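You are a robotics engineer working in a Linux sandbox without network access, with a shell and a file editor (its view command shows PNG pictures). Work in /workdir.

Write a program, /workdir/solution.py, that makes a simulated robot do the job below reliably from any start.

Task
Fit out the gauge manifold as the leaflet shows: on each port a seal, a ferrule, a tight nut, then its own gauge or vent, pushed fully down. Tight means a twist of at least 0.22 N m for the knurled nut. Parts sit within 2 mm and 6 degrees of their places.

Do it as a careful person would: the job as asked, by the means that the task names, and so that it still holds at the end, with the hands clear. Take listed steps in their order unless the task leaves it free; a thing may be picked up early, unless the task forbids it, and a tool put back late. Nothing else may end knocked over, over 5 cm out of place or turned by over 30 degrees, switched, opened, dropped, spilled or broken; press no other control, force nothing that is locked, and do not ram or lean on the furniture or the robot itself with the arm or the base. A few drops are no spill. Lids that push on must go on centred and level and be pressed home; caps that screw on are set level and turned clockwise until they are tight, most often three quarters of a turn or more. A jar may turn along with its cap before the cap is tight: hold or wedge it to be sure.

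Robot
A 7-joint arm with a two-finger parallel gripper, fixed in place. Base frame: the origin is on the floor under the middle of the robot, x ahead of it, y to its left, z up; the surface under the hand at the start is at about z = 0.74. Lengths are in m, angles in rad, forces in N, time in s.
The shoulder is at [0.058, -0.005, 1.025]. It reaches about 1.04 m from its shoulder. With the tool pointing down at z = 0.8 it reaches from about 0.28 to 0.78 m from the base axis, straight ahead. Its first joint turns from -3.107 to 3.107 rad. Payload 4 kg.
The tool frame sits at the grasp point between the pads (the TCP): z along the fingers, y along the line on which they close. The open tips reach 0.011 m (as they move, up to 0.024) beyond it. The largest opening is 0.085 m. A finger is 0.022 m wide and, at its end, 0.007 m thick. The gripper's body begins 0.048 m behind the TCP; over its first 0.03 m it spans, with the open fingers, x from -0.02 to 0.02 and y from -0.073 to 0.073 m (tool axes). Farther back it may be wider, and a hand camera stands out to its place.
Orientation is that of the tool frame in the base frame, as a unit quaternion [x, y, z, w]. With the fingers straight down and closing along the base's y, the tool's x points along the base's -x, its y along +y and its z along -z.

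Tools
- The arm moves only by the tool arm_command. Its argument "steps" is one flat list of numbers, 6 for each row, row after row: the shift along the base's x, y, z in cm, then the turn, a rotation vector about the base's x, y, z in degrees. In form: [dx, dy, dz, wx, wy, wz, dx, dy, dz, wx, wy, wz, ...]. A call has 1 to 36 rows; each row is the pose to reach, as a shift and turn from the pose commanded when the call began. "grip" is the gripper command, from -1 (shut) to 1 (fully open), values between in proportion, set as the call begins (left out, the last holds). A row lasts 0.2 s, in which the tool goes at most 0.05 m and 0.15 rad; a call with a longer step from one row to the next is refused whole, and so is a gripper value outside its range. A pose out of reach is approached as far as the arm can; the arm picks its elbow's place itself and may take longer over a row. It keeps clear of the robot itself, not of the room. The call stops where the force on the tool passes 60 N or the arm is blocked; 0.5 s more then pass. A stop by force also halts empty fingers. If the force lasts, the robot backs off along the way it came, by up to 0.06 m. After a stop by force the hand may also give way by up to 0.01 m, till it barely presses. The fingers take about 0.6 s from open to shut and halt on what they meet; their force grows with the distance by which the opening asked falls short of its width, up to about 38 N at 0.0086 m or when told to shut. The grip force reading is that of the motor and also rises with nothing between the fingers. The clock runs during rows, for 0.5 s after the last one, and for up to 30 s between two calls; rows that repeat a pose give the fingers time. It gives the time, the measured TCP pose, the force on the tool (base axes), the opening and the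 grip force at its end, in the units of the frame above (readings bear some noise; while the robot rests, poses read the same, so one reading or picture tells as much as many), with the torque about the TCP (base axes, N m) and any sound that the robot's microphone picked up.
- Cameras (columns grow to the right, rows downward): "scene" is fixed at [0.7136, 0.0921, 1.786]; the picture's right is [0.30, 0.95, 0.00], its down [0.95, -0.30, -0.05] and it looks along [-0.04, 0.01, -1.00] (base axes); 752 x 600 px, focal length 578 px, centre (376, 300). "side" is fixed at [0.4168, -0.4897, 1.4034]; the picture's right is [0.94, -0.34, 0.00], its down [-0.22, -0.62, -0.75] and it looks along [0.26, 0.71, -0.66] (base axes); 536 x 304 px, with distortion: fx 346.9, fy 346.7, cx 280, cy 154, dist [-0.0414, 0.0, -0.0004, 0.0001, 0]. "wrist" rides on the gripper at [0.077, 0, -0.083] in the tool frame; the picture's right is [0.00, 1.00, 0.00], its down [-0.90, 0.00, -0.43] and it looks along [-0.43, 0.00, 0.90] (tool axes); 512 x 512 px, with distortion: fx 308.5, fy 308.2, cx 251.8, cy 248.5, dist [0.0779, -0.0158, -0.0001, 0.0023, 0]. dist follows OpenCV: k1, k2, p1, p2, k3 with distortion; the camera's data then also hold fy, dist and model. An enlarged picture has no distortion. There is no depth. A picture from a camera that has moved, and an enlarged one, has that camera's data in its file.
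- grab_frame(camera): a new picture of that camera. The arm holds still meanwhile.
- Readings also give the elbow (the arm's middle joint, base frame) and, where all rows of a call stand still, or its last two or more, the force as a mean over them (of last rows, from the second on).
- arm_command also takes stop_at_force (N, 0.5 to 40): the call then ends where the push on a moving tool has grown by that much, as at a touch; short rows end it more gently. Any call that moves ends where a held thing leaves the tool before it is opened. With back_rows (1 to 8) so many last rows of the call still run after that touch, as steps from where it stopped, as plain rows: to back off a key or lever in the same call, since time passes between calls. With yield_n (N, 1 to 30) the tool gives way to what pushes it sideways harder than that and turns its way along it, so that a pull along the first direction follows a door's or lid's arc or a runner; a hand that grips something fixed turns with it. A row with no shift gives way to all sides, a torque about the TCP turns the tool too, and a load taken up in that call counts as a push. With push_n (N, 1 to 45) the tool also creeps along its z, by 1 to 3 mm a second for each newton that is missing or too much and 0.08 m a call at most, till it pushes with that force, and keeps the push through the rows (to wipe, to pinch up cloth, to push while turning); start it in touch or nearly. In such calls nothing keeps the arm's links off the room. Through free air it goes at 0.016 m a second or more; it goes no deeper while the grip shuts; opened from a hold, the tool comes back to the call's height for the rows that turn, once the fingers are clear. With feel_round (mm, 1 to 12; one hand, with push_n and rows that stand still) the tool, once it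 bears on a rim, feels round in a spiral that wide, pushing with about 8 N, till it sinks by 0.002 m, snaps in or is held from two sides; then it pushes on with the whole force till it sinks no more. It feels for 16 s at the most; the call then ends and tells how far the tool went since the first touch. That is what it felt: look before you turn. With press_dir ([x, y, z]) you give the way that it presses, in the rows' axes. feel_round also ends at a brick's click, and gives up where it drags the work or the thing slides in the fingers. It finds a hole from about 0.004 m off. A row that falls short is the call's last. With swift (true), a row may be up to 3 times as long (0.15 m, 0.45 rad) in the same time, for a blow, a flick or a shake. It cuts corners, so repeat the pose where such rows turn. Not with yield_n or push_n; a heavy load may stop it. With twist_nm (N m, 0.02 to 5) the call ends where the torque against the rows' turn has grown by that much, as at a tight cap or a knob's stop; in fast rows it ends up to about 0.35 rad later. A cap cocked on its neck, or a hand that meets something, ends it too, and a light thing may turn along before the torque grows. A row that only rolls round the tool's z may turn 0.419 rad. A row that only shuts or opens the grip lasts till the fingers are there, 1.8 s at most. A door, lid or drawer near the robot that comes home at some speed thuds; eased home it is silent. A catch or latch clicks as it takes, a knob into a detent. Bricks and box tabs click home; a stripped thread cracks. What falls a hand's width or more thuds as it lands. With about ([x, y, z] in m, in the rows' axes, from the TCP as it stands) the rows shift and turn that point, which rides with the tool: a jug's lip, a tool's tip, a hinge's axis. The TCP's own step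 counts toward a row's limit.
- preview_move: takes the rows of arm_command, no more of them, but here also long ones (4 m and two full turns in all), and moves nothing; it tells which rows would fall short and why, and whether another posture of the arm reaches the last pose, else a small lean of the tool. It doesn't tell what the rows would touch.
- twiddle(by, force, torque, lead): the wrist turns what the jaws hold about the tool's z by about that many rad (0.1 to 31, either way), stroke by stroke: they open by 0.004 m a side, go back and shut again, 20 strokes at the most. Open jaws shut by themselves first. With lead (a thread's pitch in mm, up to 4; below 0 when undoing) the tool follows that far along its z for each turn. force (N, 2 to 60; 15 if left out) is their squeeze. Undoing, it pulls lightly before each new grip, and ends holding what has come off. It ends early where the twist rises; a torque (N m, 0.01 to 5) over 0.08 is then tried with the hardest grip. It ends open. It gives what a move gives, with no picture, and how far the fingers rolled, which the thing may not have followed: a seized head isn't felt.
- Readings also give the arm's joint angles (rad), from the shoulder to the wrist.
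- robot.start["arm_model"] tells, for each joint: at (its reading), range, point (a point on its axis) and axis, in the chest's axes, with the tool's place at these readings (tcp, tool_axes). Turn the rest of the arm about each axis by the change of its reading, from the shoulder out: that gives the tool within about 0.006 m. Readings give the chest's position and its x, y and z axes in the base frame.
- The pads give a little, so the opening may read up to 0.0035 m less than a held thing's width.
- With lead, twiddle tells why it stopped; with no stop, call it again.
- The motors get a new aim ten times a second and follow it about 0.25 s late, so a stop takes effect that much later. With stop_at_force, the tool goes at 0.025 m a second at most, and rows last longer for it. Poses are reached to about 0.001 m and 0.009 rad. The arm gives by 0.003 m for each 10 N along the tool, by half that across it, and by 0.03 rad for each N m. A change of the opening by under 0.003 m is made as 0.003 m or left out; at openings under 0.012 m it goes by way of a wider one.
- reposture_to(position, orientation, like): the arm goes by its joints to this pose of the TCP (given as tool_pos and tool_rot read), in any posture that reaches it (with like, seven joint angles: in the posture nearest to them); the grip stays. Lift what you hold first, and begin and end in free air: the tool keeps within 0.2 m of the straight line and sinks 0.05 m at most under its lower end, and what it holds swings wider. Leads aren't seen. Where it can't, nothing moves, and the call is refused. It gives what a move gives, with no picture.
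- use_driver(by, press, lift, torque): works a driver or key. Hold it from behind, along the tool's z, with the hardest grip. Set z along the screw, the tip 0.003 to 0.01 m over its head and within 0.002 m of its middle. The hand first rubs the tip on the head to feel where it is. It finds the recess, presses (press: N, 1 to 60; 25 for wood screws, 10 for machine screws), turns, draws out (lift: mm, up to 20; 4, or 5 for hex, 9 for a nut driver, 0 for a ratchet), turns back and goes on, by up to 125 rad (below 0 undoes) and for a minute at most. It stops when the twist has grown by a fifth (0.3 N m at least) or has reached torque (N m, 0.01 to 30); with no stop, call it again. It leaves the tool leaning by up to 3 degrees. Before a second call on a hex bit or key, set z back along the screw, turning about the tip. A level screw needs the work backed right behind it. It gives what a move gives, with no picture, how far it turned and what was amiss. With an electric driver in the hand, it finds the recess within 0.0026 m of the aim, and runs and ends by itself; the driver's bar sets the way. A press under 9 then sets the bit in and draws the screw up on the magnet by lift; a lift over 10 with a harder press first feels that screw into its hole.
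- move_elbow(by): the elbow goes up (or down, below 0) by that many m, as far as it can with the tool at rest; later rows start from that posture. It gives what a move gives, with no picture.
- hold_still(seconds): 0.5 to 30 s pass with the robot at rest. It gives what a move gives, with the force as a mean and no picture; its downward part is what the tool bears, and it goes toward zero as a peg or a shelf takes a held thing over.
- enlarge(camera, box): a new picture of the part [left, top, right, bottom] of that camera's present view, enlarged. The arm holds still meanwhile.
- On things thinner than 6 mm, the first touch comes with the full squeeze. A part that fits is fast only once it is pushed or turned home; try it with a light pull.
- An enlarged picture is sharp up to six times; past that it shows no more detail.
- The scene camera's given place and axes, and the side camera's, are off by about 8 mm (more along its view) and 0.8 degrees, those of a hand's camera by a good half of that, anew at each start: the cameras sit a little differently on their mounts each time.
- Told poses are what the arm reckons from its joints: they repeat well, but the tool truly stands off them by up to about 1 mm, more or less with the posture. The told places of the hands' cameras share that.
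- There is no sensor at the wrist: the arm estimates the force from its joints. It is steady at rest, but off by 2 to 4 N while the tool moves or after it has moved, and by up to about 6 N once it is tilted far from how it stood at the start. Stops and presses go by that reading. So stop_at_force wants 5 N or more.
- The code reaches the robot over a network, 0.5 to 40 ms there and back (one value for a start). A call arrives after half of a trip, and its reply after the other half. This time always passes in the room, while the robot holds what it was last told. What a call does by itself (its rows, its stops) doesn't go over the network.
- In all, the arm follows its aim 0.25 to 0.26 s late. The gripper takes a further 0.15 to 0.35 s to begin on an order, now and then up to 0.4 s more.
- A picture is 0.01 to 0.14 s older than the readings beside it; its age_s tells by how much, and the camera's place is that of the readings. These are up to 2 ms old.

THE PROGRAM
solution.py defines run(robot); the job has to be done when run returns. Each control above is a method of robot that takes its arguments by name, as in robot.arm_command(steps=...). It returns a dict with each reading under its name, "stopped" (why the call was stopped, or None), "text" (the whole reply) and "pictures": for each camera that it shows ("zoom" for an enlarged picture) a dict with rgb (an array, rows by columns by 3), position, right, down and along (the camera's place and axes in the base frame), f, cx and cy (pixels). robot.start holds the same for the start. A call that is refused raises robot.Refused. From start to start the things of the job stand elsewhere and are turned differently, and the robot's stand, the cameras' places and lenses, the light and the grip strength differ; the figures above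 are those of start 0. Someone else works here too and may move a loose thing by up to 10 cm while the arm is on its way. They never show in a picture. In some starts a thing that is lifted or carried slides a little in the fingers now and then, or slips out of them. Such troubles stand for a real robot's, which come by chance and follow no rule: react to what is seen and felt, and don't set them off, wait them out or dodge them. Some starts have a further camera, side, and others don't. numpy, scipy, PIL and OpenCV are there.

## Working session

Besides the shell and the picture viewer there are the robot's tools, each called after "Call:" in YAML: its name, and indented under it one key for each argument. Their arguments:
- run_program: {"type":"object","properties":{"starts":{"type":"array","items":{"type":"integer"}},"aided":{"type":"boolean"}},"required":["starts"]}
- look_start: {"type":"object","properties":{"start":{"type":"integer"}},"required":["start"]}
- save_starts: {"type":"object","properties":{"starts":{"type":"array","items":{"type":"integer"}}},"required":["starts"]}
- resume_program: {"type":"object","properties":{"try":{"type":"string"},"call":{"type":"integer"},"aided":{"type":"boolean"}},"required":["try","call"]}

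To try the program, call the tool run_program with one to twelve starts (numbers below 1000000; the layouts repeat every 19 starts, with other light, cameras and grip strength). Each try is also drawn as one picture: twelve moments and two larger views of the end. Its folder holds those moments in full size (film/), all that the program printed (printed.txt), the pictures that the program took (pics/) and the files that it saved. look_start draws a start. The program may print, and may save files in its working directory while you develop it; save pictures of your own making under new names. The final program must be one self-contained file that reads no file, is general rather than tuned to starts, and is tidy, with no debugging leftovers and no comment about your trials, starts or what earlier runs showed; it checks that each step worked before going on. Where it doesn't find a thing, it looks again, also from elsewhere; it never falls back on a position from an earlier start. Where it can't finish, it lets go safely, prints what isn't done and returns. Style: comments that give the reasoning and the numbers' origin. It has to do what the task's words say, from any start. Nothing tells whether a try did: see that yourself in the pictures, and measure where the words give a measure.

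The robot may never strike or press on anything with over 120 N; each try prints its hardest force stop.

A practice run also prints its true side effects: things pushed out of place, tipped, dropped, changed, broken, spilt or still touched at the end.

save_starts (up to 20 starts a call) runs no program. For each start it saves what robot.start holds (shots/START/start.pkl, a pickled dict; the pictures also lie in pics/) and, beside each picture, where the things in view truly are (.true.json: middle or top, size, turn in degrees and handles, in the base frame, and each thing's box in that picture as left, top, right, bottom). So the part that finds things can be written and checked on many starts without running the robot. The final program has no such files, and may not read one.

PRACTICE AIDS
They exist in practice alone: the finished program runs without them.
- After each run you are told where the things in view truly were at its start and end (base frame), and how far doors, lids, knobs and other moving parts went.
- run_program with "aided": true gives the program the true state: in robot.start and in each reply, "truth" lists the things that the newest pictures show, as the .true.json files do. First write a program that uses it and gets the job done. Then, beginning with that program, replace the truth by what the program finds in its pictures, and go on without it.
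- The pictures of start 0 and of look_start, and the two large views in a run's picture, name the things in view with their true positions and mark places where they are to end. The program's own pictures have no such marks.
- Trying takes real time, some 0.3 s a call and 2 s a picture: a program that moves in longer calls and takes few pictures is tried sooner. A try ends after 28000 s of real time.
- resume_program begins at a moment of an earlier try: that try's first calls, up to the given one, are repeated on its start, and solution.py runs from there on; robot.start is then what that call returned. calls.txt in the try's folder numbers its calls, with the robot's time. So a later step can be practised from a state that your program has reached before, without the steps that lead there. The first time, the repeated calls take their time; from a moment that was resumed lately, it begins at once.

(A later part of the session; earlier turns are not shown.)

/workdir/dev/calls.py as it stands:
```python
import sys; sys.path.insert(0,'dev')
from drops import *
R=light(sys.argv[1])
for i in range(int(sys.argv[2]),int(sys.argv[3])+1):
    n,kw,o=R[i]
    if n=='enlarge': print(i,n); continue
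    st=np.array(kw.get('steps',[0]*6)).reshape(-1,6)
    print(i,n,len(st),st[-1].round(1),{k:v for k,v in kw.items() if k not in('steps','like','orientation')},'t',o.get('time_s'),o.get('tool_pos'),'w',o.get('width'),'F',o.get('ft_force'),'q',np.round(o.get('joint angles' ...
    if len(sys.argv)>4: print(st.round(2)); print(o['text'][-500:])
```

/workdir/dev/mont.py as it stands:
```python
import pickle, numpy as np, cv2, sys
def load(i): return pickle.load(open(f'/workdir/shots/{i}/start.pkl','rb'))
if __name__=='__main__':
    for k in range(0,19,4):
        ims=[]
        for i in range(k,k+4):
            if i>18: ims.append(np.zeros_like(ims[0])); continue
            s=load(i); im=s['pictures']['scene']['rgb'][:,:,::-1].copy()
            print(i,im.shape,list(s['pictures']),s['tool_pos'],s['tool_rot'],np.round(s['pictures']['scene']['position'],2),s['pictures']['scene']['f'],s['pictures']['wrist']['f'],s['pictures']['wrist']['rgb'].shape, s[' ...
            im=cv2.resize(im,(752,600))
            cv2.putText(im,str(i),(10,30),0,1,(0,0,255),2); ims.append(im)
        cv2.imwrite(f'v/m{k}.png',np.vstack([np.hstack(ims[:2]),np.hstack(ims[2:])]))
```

```bash
cd /workdir; sed -n 331,730p dev/src/f_job.py; cat dev/src/rec.py
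```

```text
        if FERRULE in fitted and shape is PORT:
            view.cover(part_corners(FERRULE, self.seat(FERRULE, port)))
        pose, score = fit_shape(view, shape, known, sideways(0.4 * MM, 5))
        log('port', port, shape.name, (pose.p - known.p) * 1000, score) #DEV
        dbg(view, shape, pose, 1.0, known) #DEV
        return pose.p - known.p if score > CLEAR else np.zeros(3)

    def approach(self, seat, ignore):
        approach = best_approach(self.bench, Thing(self.held, seat), self.hold, ignore, self.arm.pose)
        if approach is None:
            raise NoRoom(f"there is no room to set the {self.held.name} down")
        return approach

    def come_down(self, approach):
        arm = self.arm
        self.expect_free(arm.follow(rows_between(arm.pose, approach.hover, between)
                                    + rows_between(approach.hover, approach.above, straight, 0.02)))
        self.retreat = [approach.above, approach.hover]

    def let_go(self):
        """The squeeze is eased off first, so that a seal slides down between the pads, level."""
        self.arm.grip(self.arm.width + MM)
        self.arm.grip(open_width(self.held))
        self.held = None
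        self.withdraw()

    def press_in(self, goal):
        """Lowers the held part to its place. A ring that lands on the rim stays 3 mm high, and then
        feels for the hole. A gauge need only be 10 mm into its nut: let go, it lines itself up."""
        arm, gauge = self.arm, self.held in GAUGES
        # Going on past its place by 3 mm, the arm's give presses it with 10 N.
        self.descend(goal.shifted(-UP * 3 * MM), slow=0.04 if gauge else 0.012, pace=1.5 * MM if gauge else MM)
        log('short', (arm.pose.p[2] - goal.p[2]) * 1000) #DEV
        allowed = (20 if gauge else 2.2) * MM
        if self.holding() and arm.pose.p[2] - goal.p[2] > allowed:
            stopped = arm.feel_round(3 * MM, 10)
            log('feel', (arm.pose.p - goal.p) * 1000, stopped) #DEV
        if not self.holding() or arm.pose.p[2] - goal.p[2] > allowed or gap(arm.pose.p, goal.p) > 5 * MM:
            raise Trouble(f"the {self.held.name} does not go in")

    def put(self, port):
        """Sets the held part on the port."""
        shape = self.held
        seat = self.seat(shape, port)
        self.look_over(self.approach(seat, [port]).hover)
        self.check_hold()
        seat = seat.shifted(self.port_offset(port))
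        seat = seat.shifted(globals().get('OFFSET', np.zeros(3)) @ self.arm.pose.R.T) #DEV
        approach = self.approach(seat, [port])
        self.come_down(approach)
        if shape is SEAL:
            self.descend(approach.goal)
        else:
            self.press_in(approach.goal)
        self.bench.fitted[port].append(shape)
        self.let_go()

    def set_aside(self, seat):
        """Sets the held part down on the mat."""
        self.travel(self.approach(seat, []).hover)
        self.check_hold()
        approach = self.approach(seat, [])
        self.come_down(approach)
        self.descend(approach.goal.shifted(-UP * MM))
        self.bench.things.append(Thing(self.held, seat))
        self.let_go()

    def free_hand(self):
        """Sets down what the hand holds, wherever there is room."""
        for lying in (False, True)[:1 + (self.held in GAUGES)]:
            for seat in self.bench.free_seats(self.held, lying):
                if best_approach(self.bench, Thing(self.held, seat), self.hold, [], self.arm.pose):
                    return self.set_aside(seat)
        raise Trouble(f"there is no room to set the {self.held.name} down")

    def move_aside(self, thing, useful=lambda moved: True):
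        """Moves a part to free mat, standing if it can be; tells whether there was a useful place."""
        for lying in (False, True)[:1 + (not thing.upright)]:
            for seat in self.bench.free_seats(thing.shape, lying):
                if (gap(seat.p, thing.pose.p) > 0.03 and best_plan(self.bench, [thing], seat, [], self.arm.pose)
                        and useful(Thing(thing.shape, seat))):
                    log('set aside', thing.shape.name, thing.middle, seat.p, lying) #DEV
                    self.take(thing.shape, seat, near=thing.middle)
                    self.set_aside(seat)
                    return True

    def make_room(self, works, around):
        """Moves aside the one loose thing near these points without which `works(ignore)` holds."""
        def distance(thing):
            return min(gap(thing.middle, point) for point in around)

        near = sorted((thing for thing in self.bench.things if MM < distance(thing) < 0.2), key=distance)
        return any(works([thing]) and self.move_aside(thing) for thing in near)

    # ---- rings that have fallen

    def examine(self, thing):
        """Looks straight down on a ring that is askew; gives it as it lies, and whether it is upended."""
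        arm, bench, shape = self.arm, self.bench, thing.shape
        bench.things.remove(thing)
        self.view_from(thing.middle, 0.19, 0, 20)
        strays = [stray for stray in bench.strays(arm.look(thing.middle, 0.06), shape) if gap(stray.middle, thing.middle) < 0.04]
        thing = min(strays, key=lambda stray: gap(stray.middle, thing.middle), default=thing)
        if shape is NUT and not thing.steep:   # on the board or on a port it has no patch of its own, but edges
            view = arm.look(thing.middle, 0.04)
            if upended(view, thing.pose):
                return thing, True
            strays = strays or fit_shape(view, NUT, thing.pose, sideways(0.6 * MM, 10))[1] > CLEAR
        if not strays:
            self.false_alarms.append(thing.middle)
            raise Trouble(f"there is no {shape.name} where one seemed to be")
        return thing, False

    def plan_righting(self, thing, flip, ignore=()):
        """A low and steep grasp, if need be 7 mm off the ring's middle, away from what it leans on.
        Gives the plan and the place where the ring is to go, or nothing."""
        offsets = circle(7 * MM, n=12)
        away = offsets[self.bench.clearance((thing.pose(UP * 0.01) + offsets)[:, None], ignore=ignore).argmax()]
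        seats = self.bench.free_seats(thing.shape, lying=flip)[:8 if flip else 2]
        options = []
        for rise, offset, seat in itertools.product(np.arange(0, 16, 2) * MM, (0 * away, away), seats):
            cost = 0.5 * rise / MM + offset.any()
            if all(cost + 0.3 < total for total, *_ in options):
                shifted = replace(thing, pose=thing.pose.shifted(UP * rise + offset))
                plan = best_plan(self.bench, [shifted], seat, ignore, self.arm.pose)
                options += [(cost + plan.pick.cost, plan, seat)] if plan else []
                log('righting', thing.shape.name, thing.pose.p, 'steep', thing.steep, 'flip', flip, 'rise', rise * 1000, offset, 'tilt', plan.tilt / DEG, plan.higher, 'seat', seat.p, options[-1][0]) if plan else 0 #DEV
        return min(options, key=lambda option: option[0], default=())[1:]

    def right(self, thing):
        """Takes a ring as it lies and sets it on free mat. One that is held by its faces then stands
        on its side, and is pushed over; an upended nut is stood on its side for that."""
        arm, shape = self.arm, thing.shape
        thing, flip = self.examine(thing)
        choice = self.plan_righting(thing, flip)
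        if not choice:
            self.bench.things.append(thing)
            if not self.make_room(lambda ignore: self.plan_righting(thing, flip, [thing, *ignore]), [thing.middle]):
                raise NoRoom(f"there is no room to take the fallen {shape.name}")
            return
        plan, seat = choice
        self.travel(plan.pick.hover, grip=arm.grip_value(open_width(shape)))
        self.come_down(plan.pick)
        self.descend(plan.pick.goal.shifted(-UP * 3.5 * MM), slow=8 * MM)
        by_faces = MM < arm.grip(0) < shape.height + 2 * MM
        log('pinch', arm.width, arm.reply['gripper_force'], np.array(arm.reply['ft_force'])) #DEV
        if not by_faces and not -1.7 * MM < arm.width - shut_width(shape) < 5 * MM:
            arm.grip(open_width(shape))
            raise Trouble(f"the fingers have no proper hold of the fallen {shape.name}")
        self.held, self.hold = shape, plan.thing.pose.inverse() * plan.pick.goal
        self.withdraw()
        approach = self.approach(seat, [])
        self.travel(approach.hover)
        self.come_down(approach)
        self.descend(approach.goal, slow=0.02)
        middle, faces = seat(UP * shape.height / 2), arm.pose.R[:, 1]
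        self.let_go()
        if flip or by_faces:
            self.topple(shape, middle, faces if by_faces else seat.axis)
        self.look_about(middle)

    def topple(self, shape, middle, way):
        """Pushes a ring that stands on its side over that way, at three quarters of its height."""
        behind = np.append(middle[:2] - 0.03 * way[:2], self.bench.table + 1.5 * shape.radius + tip_length(0))
        start = Pose(behind, attitude(bearing(middle)))
        self.travel(start.shifted(UP * 0.03), grip=-1)
        if not self.descend(start):
            self.arm.move(start.shifted(way * 0.04), 0.006)

    # ---- checking a port

    def inspect(self, shape, port):
        """Looks down on the port; tells whether the part is home there. A ring that lies askew
        counts as loose again."""
        bench = self.bench
        home = Pose.level(bench.ports[port] + UP * SEAT[shape])
        self.view_from(home(UP * shape.height), 0.19, 0, 20)
        view = self.arm.look(home(UP * shape.height), 0.04)
        pose = find_on_port(view, shape, home)
        dbg(view, shape, pose or home, 1.0, home) #DEV
        log('inspect', shape.name, pose and (pose.p - home.p) * 1000) #DEV
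        if pose and shape in GAUGES:
            return self.push_down(np.append(pose.p[:2], home.p[2] + shape.height))
        wrong_way_up = pose and shape is NUT and upended(view, pose)
        if pose and np.linalg.norm(pose.p - home.p) < 1.5 * MM and not wrong_way_up:
            return True
        bench.fitted[port].remove(shape)
        if pose:
            on_rim = Pose.level(np.append(pose.p[:2], bench.ports[port][2] + PORT.height + MM))
            bench.things.append(Thing(shape, on_rim, askew=shape is SEAL or wrong_way_up))
        return False

    def push_down(self, top):
        """Pushes on a gauge; tells whether the fingers bear where its top should be."""
        height = self.bear_on(top, bearing(top))
        log('push', height * 1000) #DEV
        if height > 2 * MM:
            self.arm.feel_round(2 * MM, 30)
            height = self.arm.pose.p[2] - tip_length(0) - top[2]
            log('push felt', height * 1000, self.arm.reply['stopped']) #DEV
        self.withdraw()
        return abs(height) < 2 * MM

    # ---- the nuts

    def screw(self, stroke, angle):
        """Rolls the fingers round the nut by at least so many degrees, stroke by stroke."""
        arm = self.arm
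        every = 4 if stroke[0].axis[2] < -0.999 else 1   # a row that only rolls may turn 24 degrees
        forth = [pose.shifted(-UP * PITCH * i * STROKE_STEP / 360) for i, pose in enumerate(stroke)]
        for _ in range(0, angle, (len(stroke) - 1) * STROKE_STEP):
            arm.grip(0)
            self.expect_free(arm.follow(forth[::every] + forth[-1:]))
            log('stroke', (len(stroke) - 1) * STROKE_STEP, 'M', arm.reply["moment"][2], 'w', arm.width, arm.reply['gripper_force'], np.array(arm.reply['ft_force'])) #DEV
            arm.grip(open_width(NUT))
            self.expect_free(arm.follow(stroke[::-every] + stroke[:1]))

    def nut_height(self, home):
        """How far the nut stands over its place; the camera sees it at a slant between the fingers."""
        view = self.arm.look(home(UP * NUT.height), 0.034)
        pose, score = fit_shape(view, NUT, home, [slide(UP, 0.5 * MM, 16), slide(self.arm.pose.R[:, 1], 0.4 * MM, 3)])
        log('nut height', (pose.p - home.p) * 1000, score, [(t['centre'][2], t['yaw']) for t in REC.last.get('truth') or [] if 'nut' in t['name'] and gap(np.array(t['centre']), home.p) < 0.01]) #DEV
        dbg(view, NUT, pose, 1.0, home) #DEV
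        if score < CLEAR:
            raise Trouble("the nut is not on its port")
        return pose.p[2] - home.p[2]

    def tighten(self, port):
        """The nut runs down by 5.5 mm in four to five turns. The twist that the arm reads is too
        noisy to stop by, but under the hardest grip the pads slip only at 0.3 to 0.6 N m. So the
        nut is tight when it is down and 400 degrees, worth 1.6 mm, have hardly sunk it further."""
        arm, bench = self.arm, self.bench
        home = Pose.level(bench.ports[port] + UP * NUT_HOME)
        stroke = nut_stroke(bench, home.p, [port])
        if stroke is None:
            self.make_room(lambda ignore: nut_stroke(bench, home.p, [port, *ignore]), [home.p])
            return False
        above = stroke[0].shifted(UP * straight_rise(NUT))
        hover = raised(above, self.spheres(), bench.table + CRUISE + 0.01)
        self.travel(hover, grip=arm.grip_value(open_width(NUT)))
        self.come_down(Approach(0, hover, above, stroke[0]))
        self.expect_free(self.descend(stroke[0], slow=0, force=12))
        height = self.nut_height(home)
        for angle in (1200, 400, 400, 400, 400, 400):
            self.screw(stroke, angle)
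            before, height = height, self.nut_height(home)
            if before - height < 0.6 * MM:
                break
        self.withdraw()
        log('tight', before - height < 0.6 * MM and height < 2 * MM) #DEV
        return before - height < 0.6 * MM and height < 2 * MM

    # ---- the whole

    def recover(self, set_down):
        """After trouble: gets clear, and looks what has become of things round about."""
        arm = self.arm
        if self.held and not self.holding():
            arm.grip(max(arm.width + 6 * MM, open_width(self.held)))
            self.held = None
        if self.retreat:
            with suppress(Trouble):
                self.withdraw()
        if np.abs(arm.joints - posture(arm.pose)).max() > 1.3:   # the arm has wound itself up
            log('unwind', arm.joints.round(2), posture(arm.pose).round(2)) #DEV
            arm.move(raised(arm.pose, self.spheres(), self.bench.table + 0.25))
            self.go_home(bearing(self.bench.manifold.p))
        if self.held and set_down:
            self.free_hand()
        if not self.held:
            self.look_about(arm.pose.p)

    def fetch(self, shape, port):
        """Takes the part for a port, or else does one thing that leads up to that."""
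        bench, seat = self.bench, self.seat(shape, port)
        if len(bench.missing()) > self.missing or not bench.loose(shape):
            self.search()
        for thing in bench.things:
            if thing.askew:
                return self.right(thing)
        if not bench.loose(shape):
            raise Lost(f"no loose {shape.name} is to be seen")
        with suppress(NoRoom):   # one that lies on the port's rim has to be the one
            return self.take(shape, seat, [port], seat.p if any(gap(t.middle, seat.p) < 0.02 for t in bench.loose(shape)) else None)
        things = bench.loose(shape)

        def plan(candidates, ignore):
            return best_plan(bench, candidates, seat, [port, *ignore], self.arm.pose)

        if (self.make_room(lambda ignore: plan(things, ignore), [seat.p, *(thing.middle for thing in things)])
                or any(self.move_aside(thing, lambda moved: plan([moved], [thing])) for thing in things)):
            return
        if shape in RINGS:
            return self.doubt(things[0])
        if things[0].upright or not self.move_aside(things[0]):
            raise NoRoom(f"there is no room to take the {shape.name}")

    def fit_part(self, shape, port):
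        """One try at fitting a part; tells whether it is home."""
        bench = self.bench
        if self.held not in (None, shape):
            self.free_hand()
        if self.held is None:
            # A part that has slipped out and is nowhere to be seen may have fallen onto the port.
            if shape not in bench.fitted[port] and shape in bench.missing():
                bench.fitted[port].append(shape)
            if shape in bench.fitted[port] and self.inspect(shape, port):
                return True
            if shape not in bench.fitted[port]:
                self.fetch(shape, port)
        if self.held:
            self.put(port)
            return self.inspect(shape, port)

    def do(self, step, port):
        """Tries a step till it has worked, if those before it on this port have."""
        log('=====', getattr(step, 'name', step), port); checkpoint(self) #DEV
        if any((earlier, port) not in self.done for earlier in STEPS[port][:STEPS[port].index(step)]):
            return
        dead_ends = 0
        for tries in range(4 if step is TIGHTEN else 12):
            try:
                if (step, port) in self.done or (self.tighten(port) if step is TIGHTEN else self.fit_part(step, port)):
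                    return self.done.add((step, port))
            except (Trouble, self.robot.Refused) as trouble:
                log('TROUBLE', trouble) #DEV
                # A part that twice fails to go in is set down, to be taken afresh.
                with suppress(Trouble, self.robot.Refused):
                    self.recover(set_down=tries % 2 or isinstance(trouble, NoRoom))
                dead_ends += isinstance(trouble, (Lost, NoRoom))
                if dead_ends == 3:
                    return

    def clear_ports(self):
        """A gauge that stands hard by a port would hinder the nut, and be boxed in by the other gauges."""
        for thing in [thing for shape in GAUGES for thing in self.bench.loose(shape) if thing.upright]:
            if gap(thing.middle, np.array(self.bench.ports)).min() < thing.shape.radius + 35 * MM:
                try:
                    self.move_aside(thing)
                except (Trouble, self.robot.Refused):
                    self.recover(set_down=True)

    def next_gauge(self, ports):
        """First goes a gauge that the others would box in once they are fitted. Else the easiest
        does, which clears the way for the others."""
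        def cost(bench, port):
            things = bench.loose(GAUGES[port])
            plan = things and best_plan(bench, things, self.seat(GAUGES[port], port), [port], self.arm.pose)
            return plan.cost if plan else np.inf

        def boxed_in(port):
            full = copy(self.bench)
            full.fitted, full.things = [[NUT, gauge] for gauge in GAUGES], full.loose(GAUGES[port])
            return cost(full, port) == np.inf

        return min(ports, key=lambda port: cost(self.bench, port) - 100 * boxed_in(port))

    def work(self):
        if self.bench is None: #DEV1
            self.find_bench()
            if not any(self.calibrate() for _ in range(3)):
                raise Trouble("the ports are not seen clearly")
            self.survey()
            self.search()
        ports = list(range(len(GAUGES)))
        for shape, port in itertools.product((SEAL, FERRULE), ports):
            self.do(shape, port)
        self.clear_ports()
        for port, step in itertools.product(ports, (NUT, TIGHTEN)):
            self.do(step, port)
        while ports:
            port = self.next_gauge(ports)
            ports.remove(port)
            self.do(GAUGES[port], port)

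    def leave(self):
        """Empties the hand and takes it well clear."""
        if self.held:
            self.recover(set_down=True)
        if self.bench:
            self.travel(raised(self.arm.pose, self.spheres(), self.bench.table + 0.25))


def run(robot):
    fitter = Fitter(robot)
    if 'STATE' in globals(): restore(fitter) #DEV
    for stage in (fitter.work, fitter.leave):
        try:
            stage()
        except (Trouble, robot.Refused) as trouble:
            print("Stopped:", trouble)
    for port, steps in enumerate(STEPS):
        left = [getattr(step, "name", step) for step in steps if (step, port) not in fitter.done]
        if left:
            print(f"Not done on port {port + 1} from the end cap:", ", ".join(left))

# ---- development only: record every call
_LOG=None
def log(*a):
    global _LOG
    if _LOG is None: _LOG=open('log.txt','w')
    print('[%d]'%REC.n,*[('%.4g'%x if isinstance(x,(float,np.floating)) else x) for x in a],file=_LOG,flush=True)
import pickle as _pk, time as _tm, traceback as _tb
class _Rec:
    def __init__(s, robot):
        s._r = robot; s.start = robot.start; s.Refused = robot.Refused; s.n = 0; s.t0=_tm.time()
        s.f = open('rec.pkl', 'wb'); s._put('start', {}, robot.start)
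    def _put(s, name, kw, o):
        o = dict(o)
        if o.get('pictures'):
            pics = {}
            for k, p in o['pictures'].items():
                fn = None
                if name in ('start', 'enlarge', 'grab_frame'):
                    fn = 'p%04d_%s.jpg' % (s.n, k)
                    cv2.imwrite(fn, np.ascontiguousarray(p['rgb'][:, :, ::-1]), [cv2.IMWRITE_JPEG_QUALITY, 96, cv2.IMWRITE_JPEG_SAMPLING_FACTOR, cv2.IMWRITE_JPEG_SAMPLING_FACTOR_444])
                pics[k] = dict(p, rgb=fn)
            o['pictures'] = pics
        _pk.dump((name, kw, o), s.f); s.f.flush()
    def __getattr__(s, name):
        fn = getattr(s._r, name)
        def call(**kw):
            s.n += 1
            try: o = fn(**kw)
            except s.Refused as e:
                s._put(name, kw, {'refused': str(e)}); raise
            s._put(name, kw, o); s.last = o; return o
        return call
_run = run
def run(robot):
    global REC
    REC = _Rec(robot)
    np.set_printoptions(precision=4, suppress=True, linewidth=200)
    if 'STATE' in globals():
        REC.start = robot.hold_still(seconds=0.5)
    _run(REC)
    print('calls', REC.n, 'wall %.0f' % (_tm.time() - REC.t0))
def true_hold(shape, part):
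    m = part(UP * shape.height / 2)
    T = [t for t in REC.last.get('truth') or [] if shape.name in t['name'] and np.linalg.norm(np.array(t['centre']) - m) < 0.03]
    return T and 'TRUE %s tilt %s' % (((part.local(T[0]['centre']) - UP * shape.height / 2) * 1000).round(1), T[0]['tilt'])
def dbg(view, shape, pose, stretch=1.0, nominal=None):
    with open('fits.pkl', 'ab') as f: _pk.dump((REC.n, shape.name, _pl(pose), _pl(nominal), _pl(view.camera), cv2.imencode('.png', view.unseen)[1], view.gain), f)
    im = view.rgb[:, :, ::-1].copy(); im[view.unseen > 0] //= 2
    for u in view.pixels(pose(shape.edges(pose.local(view.camera.p) / stretch)[0] * stretch)): cv2.circle(im, (int(round(u[0])), int(round(u[1]))), 1, (0, 0, 255), -1)
    cv2.putText(im, str(REC.n), (5, 30), 0, 1, (255, 255, 255), 2)
    cv2.imwrite('d%04d.jpg' % REC.n, im)
def _pl(p): return None if p is None else (p.p.tolist(), p.R.tolist())
def checkpoint(f):
    b = f.bench
    open('state_%04d.txt' % REC.n, 'w').write(repr(dict(mount=f.arm.mount.tolist(), gain=f.arm.gain.tolist(), poses=[_pl(p) for p in (b.manifold, b.rack, b.board, b.leaflet)],
        things=[(t.shape.name, _pl(t.pose), float(t.score)) for t in b.things], fitted=[[s.name for s in x] for x in b.fitted], done=[(getattr(s, 'name', s), p) for s, p in f.done], spots=b.spots.round(4).tolist())))
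def restore(f):
    P = lambda p: p and Pose(np.array(p[0]), np.array(p[1])); N = {s.name: s for s in RINGS + GAUGES}
    f.arm.mount = np.array(STATE['mount']); f.arm.gain = np.array(STATE['gain']); m, *rest = map(P, STATE['poses'])
    b = f.bench = Bench(m); b.rack, b.board, b.leaflet = rest
    b.things = [Thing(N[n], P(p), s) for n, p, s in STATE['things']]; b.fitted = [[N[n] for n in x] for x in STATE['fitted']]
    f.done = {(N.get(s, TIGHTEN), p) for s, p in STATE['done']}; b.spots = np.array(STATE.get('spots', b.spots))
    return f
```

```bash
cd /workdir; grep -E "touch|cal |nut height|tight|short|push|inspect" runs/051_start113/log.txt | cut -c1-220 | head -90; cat runs/051_start113/printed.txt
```

```text
[24] touch 0.0624
[24] cal [   1.21    1.11   -6.59   -4.3   -10.85    8.11  684.75  109.17  740.06 1569.14] miss [ 0.   0.   0.  -0.  -1.1 -0.  -1.2 -0.2  0.1 -0.5  0.4 -0.4 -0.   0.1  0.   0.2  0.3 -0.   0.3  0.  -0.1  0.6 -0.4  0.7]
[48] inspect seal [0. 0. 0.]
[65] inspect seal [0. 0. 0.]
[82] inspect seal [0. 0. 0.]
[99] inspect seal [0. 0. 0.]
[111] short 0.1348
[116] inspect ferrule [0.225  1.0125 0.    ]
[128] short 0.8449
[133] inspect ferrule [0.     0.5625 0.    ]
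[145] short 0.5407
[150] inspect ferrule [0.025  0.4875 0.    ]
[162] short -0.8271
[167] inspect ferrule [-0.3  1.1  0. ]
[193] short 0.4639
[198] inspect nut [0.15   0.5437 0.    ]
[198] ===== tightening 0
[202] nut height [0.4151 0.2308 5.9375] 3.809 [(0.822, 130.0)]
[223] nut height [0.5249 0.2907 2.6573] 3.785 [(0.818, 9.0)]
[232] nut height [0.7678 0.4197 2.2467] 3.92 [(0.817, 114.0)]
[233] tight False
[237] nut height [0.5454 0.3052 2.2477] 4.002 [(0.817, 114.0)]
[258] nut height [0.6571 0.3615 2.4675] 3.911 [(0.817, 114.0)]
[259] tight False
[263] nut height [0.69   0.3796 2.4205] 3.781 [(0.817, 114.0)]
[284] nut height [0.6133 0.3374 2.3733] 3.876 [(0.817, 114.0)]
[285] tight False
[289] nut height [0.6243 0.3435 2.2639] 4.063 [(0.817, 114.0)]
[310] nut height [0.5257 0.2892 2.404 ] 3.782 [(0.817, 114.0)]
[311] tight False
[323] short 0.5514
[328] inspect nut [0.3937 0.5813 0.    ]
[328] ===== tightening 1
[332] nut height [0.3931 0.2883 6.5625] 3.776 [(0.822, 131.0)]
[353] nut height [0.5935 0.4377 2.6243] 3.827 [(0.818, 11.0)]
[362] nut height [0.6451 0.4731 2.1236] 3.85 [(0.817, 129.0)]
[363] tight False
[367] nut height [0.6754 0.4953 2.2329] 3.87 [(0.817, 129.0)]
[388] nut height [0.4234 0.3105 2.3736] 3.837 [(0.817, 129.0)]
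[389] tight False
[393] nut height [0.6048 0.4435 2.1379] 3.904 [(0.817, 129.0)]
[414] nut height [0.3734 0.2728 2.2808] 3.8 [(0.817, 129.0)]
[415] tight False
[419] nut height [0.5757 0.4198 2.3756] 3.801 [(0.817, 129.0)]
[440] nut height [0.5656 0.4124 2.4063] 3.757 [(0.817, 129.0)]
[441] tight False
[453] short 0.8676
[458] inspect nut [0.4125 0.5063 0.    ]
[458] ===== tightening 2
[462] nut height [0.2267 0.215  6.5472] 3.873 [(0.822, 43.0)]
[483] nut height [0.3628 0.3441 2.782 ] 3.746 [(0.818, -78.0)]
[492] nut height [0.4535 0.4301 2.3727] 3.938 [(0.817, 30.0)]
[493] tight False
[497] nut height [0.3991 0.3785 2.2334] 3.927 [(0.817, 30.0)]
[518] nut height [0.3825 0.3596 2.251 ] 4.028 [(0.817, 27.0)]
[519] tight False
[523] nut height [0.3441 0.3275 2.3915] 3.899 [(0.817, 27.0)]
[544] nut height [0.3637 0.3431 2.3129] 3.82 [(0.817, 27.0)]
[545] tight False
[549] nut height [0.3091 0.2916 2.1406] 3.904 [(0.817, 27.0)]
[570] nut height [0.2004 0.1883 2.4065] 3.916 [(0.817, 27.0)]
[571] tight False
[593] short 1.22
[598] inspect nut [0.2437 0.2062 0.    ]
[598] ===== tightening 3
[602] nut height [0.1199 0.1441 6.2812] 3.986 [(0.822, 174.0)]
[623] nut height [0.2324 0.2782 2.1714] 3.832 [(0.818, 54.0)]
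[632] nut height [0.1687 0.2011 1.8596] 3.825 [(0.817, -174.0)]
[633] tight True
[645] short 1.235
[650] inspect thermal gauge [0.25   0.3    0.4375]
[652] push 0.09888
Not done on port 1 from the end cap: tightening, vent fitting
Not done on port 2 from the end cap: tightening, cold cathode gauge
Not done on port 3 from the end cap: tightening, thermocouple gauge
calls 654 wall 1882
```

```bash
cd /workdir; for d in runs/051_start*; do echo $d; grep -E "touch|cal " $d/log.txt | cut -c1-130; grep -B1 "tight " $d/log.txt | grep "nut height" | sed 's/.*nut height//' | cut -c1-90 | head -5; done
```

```text
runs/051_start109
[24] touch 0.4629
[24] cal [   5.94   -5.47   -4.18   -7.89   -6.3    -3.47  684.79   59.03  740.46 1570.6 ] miss [-0.   0.   0.1  0.  -0.2  0.1 -0.
 [0.148  0.0671 0.375 ] 3.9 [(0.817, 10.0)]
 [0.1491 0.0917 0.5465] 4.02 [(0.817, 26.0)]
 [0.1653 0.1335 0.4371] 3.929 [(0.817, -126.0)]
runs/051_start110
[24] touch 0.4619
[24] cal [  -0.98    3.28    1.89  -13.35    0.74    3.09  685.59  110.24  740.46 1570.72] miss [-0.1  0.   0.1 -0.  -0.   0.1 -0.
 [0.0656 0.0363 0.5158] 3.733 [(0.817, -64.0)]
 [0.0501 0.0373 0.6564] 3.53 [(0.817, -53.0)]
 [0.1182 0.1115 0.3749] 3.44 [(0.817, 143.0)]
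 [-0.016  -0.0192  0.1719] 3.437 [(0.817, 103.0)]
runs/051_start111
[24] touch 0.5636
[24] cal [   1.18    2.79   -2.68   -3.14   -1.24    3.9   635.96  209.02  740.56 1569.52] miss [ 0.  -0.   0.   0.   0.1  0.   0.
 [0.2045 0.1645 0.2966] 3.3 [(0.817, -95.0)]
 [0.3972 0.4158 0.8114] 3.468 [(0.817, -20.0)]
 [0.2248 0.3001 0.2829] 3.486 [(0.817, 87.0)]
 [0.3983 0.6794 0.2489] 3.131 [(0.817, -72.0)]
runs/051_start112
[24] touch 0.3637
[24] cal [  -0.36    0.45    3.78   -9.36   -2.39   -0.63  584.87   59.69  740.36 1570.62] miss [-0.   0.   0.  -0.   0.  -0.   0.
 [0.     0.     0.7812] 3.849 []
 [0.0423 0.0266 0.7345] 3.521 []
 [0.1895 0.1631 0.4536] 3.604 []
runs/051_start113
[24] touch 0.0624
[24] cal [   1.21    1.11   -6.59   -4.3   -10.85    8.11  684.75  109.17  740.06 1569.14] miss [ 0.   0.   0.  -0.  -1.1 -0.  -1.
 [0.7678 0.4197 2.2467] 3.92 [(0.817, 114.0)]
 [0.6571 0.3615 2.4675] 3.911 [(0.817, 114.0)]
 [0.6133 0.3374 2.3733] 3.876 [(0.817, 114.0)]
 [0.5257 0.2892 2.404 ] 3.782 [(0.817, 114.0)]
 [0.6451 0.4731 2.1236] 3.85 [(0.817, 129.0)]
runs/051_start114
[24] touch 0.06274
[24] cal [   1.32    2.93   -2.64    2.35    1.95    3.28  684.42  160.56  740.06 1569.61] miss [-0.1  0.   0.1 -0.1 -0.  -0.1 -0.
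 [0.6752 0.4519 0.8615] 4.132 [(0.817, 3.0)]
 [0.2838 0.2451 1.0486] 4.071 [(0.817, -6.0)]
 [0.1838 0.2045 1.0637] 4.16 [(0.817, -113.0)]
 [-0.035   0.0518  0.7655] 2.659 [(0.817, -116.0)]
runs/051_start115
[24] touch 0.5637
[24] cal [   1.17   -0.22   10.41    5.68   -1.79   -0.04  586.1   259.29  740.56 1571.27] miss [ 0.  -0.  -0.  -0.  -0.2  0.  -0.
 [0.0971 0.0974 0.1407] 3.617 [(0.817, -67.0)]
 [-0.0226 -0.03    0.3439] 3.358 [(0.817, -121.0)]
 [0.1395 0.237  0.1243] 3.524 [(0.817, 58.0)]
 [0.1007 0.2288 0.6407] 3.474 [(0.817, 166.0)]
runs/051_start116
[24] touch 0.2645
[24] cal [  -0.53    0.58   -4.08    3.76    7.09   -8.47  635.87  208.74  740.26 1569.41] miss [-0.  -0.  -0.  -0.   0.  -0.   0.
 [0.3806 0.3046 0.4535] 3.707 [(0.817, -1.0)]
 [0.2595 0.2707 0.2821] 3.526 [(0.817, 160.0)]
 [0.2623 0.3502 0.3901] 3.358 [(0.817, 72.0)]
 [0.2251 0.3896 0.2804] 3.434 [(0.817, 100.0)]
runs/051_start117
[24] touch 0.1632
[24] cal [  -0.44   -2.61    1.2     3.55    8.03   -7.96  526.7  -372.27  740.16  785.36] miss [-0.1 -0.1  0.   0.1 -0.   0.  -0.
 [-0.1292  0.0469 -0.0001] 3.493 [(0.817, 78.0)]
 [-0.2319  0.0514  0.0782] 3.36 [(0.817, 101.0)]
 [-0.0748  0.006  -0.1874] 3.448 [(0.817, -9.0)]
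 [-0.0375 -0.0016 -0.078 ] 3.385 [(0.817, -54.0)]
runs/051_start118
[24] touch 1.163
[24] cal [   4.3     0.68    4.24   -0.99    0.76   -0.41  585.95  110.22  741.16 1567.83] miss [ 0.   0.  -0.  -0.  -0.4  0.1 -0.
 [0.2071 0.1163 0.7503] 4.015 [(0.817, -179.0)]
 [0.2469 0.1915 0.3446] 3.7 [(0.817, -75.0)]
 [0.3042 0.3144 0.141 ] 3.61 [(0.817, -69.0)]
 [0.0739 0.1008 0.1877] 3.319 [(0.817, -77.0)]
runs/051_start119
[24] touch 0.3642
[24] cal [  -1.05    4.96    3.53   -9.36   -7.65    0.58  635.42  260.43  740.36 1569.95] miss [-0.   0.   0.  -0.   0.   0.   0.
 [0.1451 0.1376 0.6877] 3.988 [(0.817, -170.0)]
 [0.1184 0.1454 0.5474] 3.759 [(0.817, 124.0)]
 [0.0066 0.0106 0.4688] 3.63 [(0.817, 32.0)]
 [-0.0444 -0.0896  0.7345] 3.513 [(0.817, -165.0)]
runs/051_start120
[24] touch -0.3364
[24] cal [  -3.89    1.67    2.25    1.33    0.39    5.24  634.16  209.18  739.66 1569.83] miss [-0.1  0.   0.  -0.   0.3  0.   0.
 [0.2731 0.2189 0.6412] 3.895 [(0.817, -144.0)]
 [0.2148 0.2269 0.4699] 3.686 [(0.817, -172.0)]
 [0.0969 0.1304 0.7032] 3.525 [(0.817, 49.0)]
 [0.1001 0.1732 0.7498] 3.511 [(0.817, 52.0)]
```

```bash
cd /workdir; cat dev/lib.py; ls runs/051_start113 | head -50; for d in runs/051_start*; do grep -E "cal " $d/log.txt | sed 's/.*miss//' ; done
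```

```text
import sys,json,time,pickle,glob,os
def log(*a): pass
def src(*names): return ''.join(open('/workdir/dev/src/%s.py'%n).read() for n in names)
import numpy as np, cv2
np.set_printoptions(precision=3,suppress=True,linewidth=200)
def recs(d):
    out=[]; f=open(f'/workdir/runs/{d}/rec.pkl','rb')
    while True:
        try: n,kw,o=pickle.load(f)
        except EOFError: break
        for p in (o.get('pictures') or {}).values():
            if isinstance(p['rgb'],str): p['rgb']=cv2.imread(f'/workdir/runs/{d}/'+p['rgb'])[:,:,::-1]
            elif p['rgb'] is not None: p['rgb']=cv2.imdecode(p['rgb'],1)
        out.append((n,kw,o))
    return out
def truth(i): return json.load(open(f'/workdir/shots/{i%19}/pics/000_scene.true.json'))['things']
def dots(im,v,P,col=(0,0,255),r=1):
    for u in v.pixels(P): cv2.circle(im,(int(round(u[0])),int(round(u[1]))),r,col,-1) if r else cv2.rectangle(im,(int(round(u[0])),int(round(u[1]))),(int(round(u[0])),int(round(u[1]))),col)
def bgr(v): return v.rgb[:,:,::-1].copy()
def sheet(ims,cols,size=None,out='/workdir/v/a.png'):
    if size: ims=[cv2.resize(i,(size,size),interpolation=cv2.INTER_AREA) for i in ims]
    ims=list(ims)
    while len(ims)%cols: ims.append(ims[0]*0)
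    cv2.imwrite(out,np.vstack([np.hstack(ims[i:i+cols]) for i in range(0,len(ims),cols)]))
PAL=np.array([(142,130,68),(255,255,255),(0,0,0),(0,220,255),(0,0,255),(255,0,0),(0,200,0),(255,0,255),(90,90,90)],np.uint8)
def bench_of(G, path):
    S=eval(open(path).read()); P=lambda p: p and G['Pose'](np.array(p[0]), np.array(p[1])); N={s.name:s for s in G['RINGS']+G['GAUGES']}
    m,*rest=map(P,S['poses']); b=G['Bench'](m); b.rack,b.board,b.leaflet=rest
    b.things=[G['Thing'](N[n],P(p),s) for n,p,s in S['things']]; b.fitted=[[N[n] for n in x] for x in S['fitted']]; b.spots=np.array(S.get('spots',b.spots))
    return b,np.array(S['mount'])
calls.txt
d0035.jpg
d0040.jpg
d0041.jpg
d0048.jpg
d0052.jpg
d0057.jpg
d0058.jpg
d0065.jpg
d0069.jpg
d0074.jpg
d0075.jpg
d0082.jpg
d0086.jpg
d0091.jpg
d0092.jpg
d0099.jpg
d0103.jpg
d0108.jpg
d0109.jpg
d0116.jpg
d0120.jpg
d0125.jpg
d0126.jpg
d0133.jpg
d0137.jpg
d0142.jpg
d0143.jpg
d0150.jpg
d0154.jpg
d0159.jpg
d0160.jpg
d0167.jpg
d0171.jpg
d0176.jpg
d0185.jpg
d0190.jpg
d0191.jpg
d0198.jpg
d0202.jpg
d0223.jpg
d0232.jpg
d0237.jpg
d0258.jpg
d0263.jpg
d0284.jpg
d0289.jpg
d0310.jpg
d0315.jpg
d0320.jpg
 [-0.   0.   0.1  0.  -0.2  0.1 -0.2  0.1 -0.1 -0.1 -0.1 -0.1  0.2 -0.1  0.1 -0.1 -0.1  0.1 -0.   0.1  0.2 -0.1  0.1 -0. ]
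 [-0.1  0.   0.1 -0.  -0.   0.1 -0.   0.  -0.1 -0.2 -0.1 -0.1  0.  -0.1  0.1 -0.1  0.1  0.   0.   0.  -0.   0.1 -0.   0.1]
 [ 0.  -0.   0.   0.   0.1  0.   0.1 -0.  -0.1 -0.1 -0.1 -0.2  0.6 -0.1  0.6 -0.2 -0.8  0.3 -0.4  0.4 -0.   0.1 -0.   0. ]
 [-0.   0.   0.  -0.   0.  -0.   0.   0.  -0.   0.1 -0.   0.1 -0.  -0.1 -0.  -0.1  0.1  0.1  0.   0.1  0.  -0.1  0.  -0.1]
 [ 0.   0.   0.  -0.  -1.1 -0.  -1.2 -0.2  0.1 -0.5  0.4 -0.4 -0.   0.1  0.   0.2  0.3 -0.   0.3  0.  -0.1  0.6 -0.4  0.7]
 [-0.1  0.   0.1 -0.1 -0.  -0.1 -0.1 -0.1  0.1 -0.2  0.1 -0.2 -0.   0.   0.   0.   0.2  0.   0.2  0.1 -0.2  0.3 -0.2  0.4]
 [ 0.  -0.  -0.  -0.  -0.2  0.  -0.2  0.1  0.  -0.  -0.  -0.1  0.1 -0.1  0.2 -0.   0.   0.2 -0.   0.3  0.  -0.1  0.  -0.1]
 [-0.  -0.  -0.  -0.   0.  -0.   0.   0.  -0.   0.1 -0.1  0.  -0.  -0.1 -0.1 -0.3  0.1  0.1  0.2  0.2 -0.  -0.1  0.  -0.1]
 [-0.1 -0.1  0.   0.1 -0.   0.  -0.1 -0.   0.1  0.1  0.   0.1 -0.1 -0.  -0.1  0.1  0.  -0.1  0.1 -0.   0.1 -0.1  0.  -0. ]
 [ 0.   0.  -0.  -0.  -0.4  0.1 -0.3  0.1 -0.   0.1 -0.   0.1  0.  -0.  -0.  -0.   0.1  0.1  0.   0.1  0.2 -0.5  0.3 -0.6]
 [-0.   0.   0.  -0.   0.   0.   0.   0.  -0.   0.2 -0.   0.1 -0.1 -0.1 -0.1 -0.2  0.2  0.1  0.1  0.2 -0.  -0.1  0.  -0.3]
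 [-0.1  0.   0.  -0.   0.3  0.   0.2 -0.   0.   0.  -0.1 -0.  -0.1 -0.  -0.3 -0.4  0.3 -0.   0.3 -0.  -0.2  0.2 -0.1  0.2]
```

```bash
cd /workdir; python3 dev/calls.py 051_start113 0 30 | cut -c1-220; cat dev/t5.py | head -30
```

```text
0 start 1 [0 0 0 0 0 0] {} t 0.0 [0.387, -0.2485, 1.1178] w 0.0852 F [0.0, 0.0, 0.0] q [-0.25  0.24  0.54  1.38 -0.12  1.56 -2.35] 
1 reposture_to 1 [0 0 0 0 0 0] {'position': [0.5018178744783908, 0.0854222792449194, 1.1]} t 7.7 [0.5015, 0.086, 1.0996] w 0.0852 F [0.0, -0.7, -0.2] q [ 0.09  0.03 -0.1   1.75  0.    0.92  0.  ] 
2 enlarge
3 arm_command 7 [15.1  9.1 -6.1 -0.1  0.3  5.8] {} t 9.7 [0.6533, 0.177, 1.0385] w 0.0852 F [0.6, -1.5, -0.7] q [ 0.26  0.46 -0.04  1.37  0.03  0.88 -0.02] 
4 enlarge
5 enlarge
6 arm_command 6 [ -0.1  -0.  -13.    0.1  -0.1  -0. ] {} t 11.5 [0.652, 0.1757, 0.9089] w 0.0852 F [1.3, -1.1, 1.0] q [ 0.26  0.59 -0.03  1.61  0.04  0.52 -0.03] 
7 enlarge
8 enlarge
9 arm_command 15 [ 3.9 -1.4  0.2 -4.8  2.6 89.9] {} t 15.1 [0.6914, 0.1612, 0.911] w 0.0852 F [0.6, 1.5, 0.2] q [-0.08  1.06 -0.58  0.71  0.15  1.47  1.61] 
10 enlarge
11 enlarge
12 arm_command 30 [ -1.   -3.1  -0.    0.    0.  173. ] {} t 21.6 [0.6803, 0.13, 0.9111] w 0.0852 F [0.6, 0.1, -0.6] q [ 0.5   0.95  0.37  0.87  0.04  1.4  -1.68] 
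13 enlarge
14 enlarge
15 arm_command 11 [ 1.7 -2.9  1.2 16.1 13.3 59.4] {} t 24.4 [0.6975, 0.101, 0.9223] w 0.0852 F [1.3, 0.5, -2.1] q [ 0.15  0.92  0.    0.8  -0.01  1.42 -0.5 ] 
16 enlarge
17 enlarge
18 arm_command 15 [ -4.9 -11.6  -2.6   9.8 -41.2  64.8] {} t 27.9 [0.6477, -0.0157, 0.8969] w 0.0852 F [1.8, 2.3, 0.4] q [-0.81  0.82 -0.77  1.68 -0.2   0.49  1.3 ] 
19 enlarge
20 enlarge
21 arm_command 17 [  3.7  12.4  -4.1 -16.5  37.7 -45.5] {'grip': -1} t 36.8 [0.6845, 0.1088, 0.8556] w 0.0 F [1.3, 1.4, 1.3] q [ 0.15  0.94 -0.05  0.98  0.04  1.23 -0.19] 
22 arm_command 25 [ 0.   0.  -4.6 -0.  -0.  -0. ] {'stop_at_force': 15} t 42.3 [0.6848, 0.1086, 0.8156] w 0.0 F [-1.6, -0.3, 9.4] q [ 0.15  0.98 -0.05  1.02  0.04  1.13 -0.19] 
23 arm_command 8 [-0.   0.   7.8 -0.  -0.  -0. ] {} t 44.4 [0.6849, 0.1095, 0.8875] w 0.0 F [1.1, 0.1, 0.3] q [ 0.15  0.92 -0.05  0.93  0.04  1.3  -0.19] 
24 arm_command 1 [0 0 0 0 0 0] {'grip': 1.0} t 46.0 [0.6849, 0.1095, 0.8873] w 0.0852 F [1.1, 0.1, 0.2] q [ 0.15  0.92 -0.05  0.93  0.04  1.3  -0.19] 
25 arm_command 10 [ -9.6 -22.9  19.2  -4.  -35.9 -12.2] {} t 48.8 [0.5892, -0.1192, 1.079] w 0.0852 F [1.9, -0.9, -0.1] q [-0.22  0.16  0.    1.77 -0.01  0.58  0.01] 
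26 enlarge
27 enlarge
28 arm_command 8 [ 1.9 21.5  4.6  0.1  4.  22.6] {} t 51.1 [0.6076, 0.0961, 1.125] w 0.0852 F [0.6, -1.7, 1.6] q [ 0.04  0.2  -0.16  1.54  0.06  0.84 -0.05] 
29 enlarge
30 arm_command 9 [-0.4 26.  -4.6  1.5 -3.7 23.4] {} t 53.4 [0.6033, 0.3556, 1.0796] w 0.0852 F [0.5, 2.5, 0.0] q [ 0.4   0.42 -0.27  1.43  0.2   0.68 -0.14] 
import sys; sys.path.insert(0,'dev')
from lib import *
from mont import load
exec(src('a_head','b_vision','c_world','d_arm','e_plan'))
NAME={'rubber seal':SEAL,'brass ferrule':FERRULE,'knurled nut':NUT,**{g.name:g for g in GAUGES}}
FX=pickle.load(open('dev/fixed.pkl','rb'))
def bench_of(i):
    k=[j for j in (i,i+19,i+38) if j in FX][0]
    m,rack,board,leaf=[Pose.level(*f) for f in FX[k]]
    v=View(load(k)['pictures']['scene']); A=[];B=[]
    for t in truth(i):
        if NAME[t['name']] in RINGS:
            c=np.array(t['centre']); f=find_rings(v,NAME[t['name']],t['foot_top_z'][0],c,0.03,0.5)
            if f: A.append(f[0][1]); B.append(c)
    sol=least_squares(lambda x:(Pose.level([x[0],x[1],0],x[2])(np.array(A)-m.p)*[1,1,0]*(1+x[3])+m.p-B)[:,:2].ravel(),np.zeros(4),loss='soft_l1',f_scale=0.002).x
    fix=lambda p:Pose(Pose.level([sol[0],sol[1],0],sol[2])(p.p-m0)*[1+sol[3],1+sol[3],1]+m0,turn(UP*sol[2])@p.R); m0=m.p.copy()
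    m,rack,board,leaf=map(fix,(m,rack,board,leaf))
    b=Bench(m); b.rack,b.board,b.leaflet=rack,board,leaf
    for t in truth(i):
        s=NAME[t['name']]; c=np.array(t['centre'])
        if t['tilt']<20: b.things.append(Thing(s,Pose.level(c-UP*s.height/2)))
        else:
            p,sc=find_gauge(v,s,0.74,lambda h:gap(h,c)<0.07); print('lying',i,s.name,sc); b.things.append(Thing(s,fix(p)))
    b.board=Pose.level(np.append(np.mean([t.pose.p for t in b.loose(SEAL)],0)[:2],0.74),np.radians([t for t in truth(i) if t["name"]=="rubber seal"][0]["yaw"]+90))
    return b
if __name__=='__main__':
  for i in map(int,sys.argv[1:]):
    b=bench_of(i); start=Pose(np.array([0.5,0,1.1]),attitude(0,0.4)); msg=[]; t0=time.time()
    for shape,z in ((SEAL,0.021),(FERRULE,0.017),(NUT,0.017)):
        for k in range(4):
```

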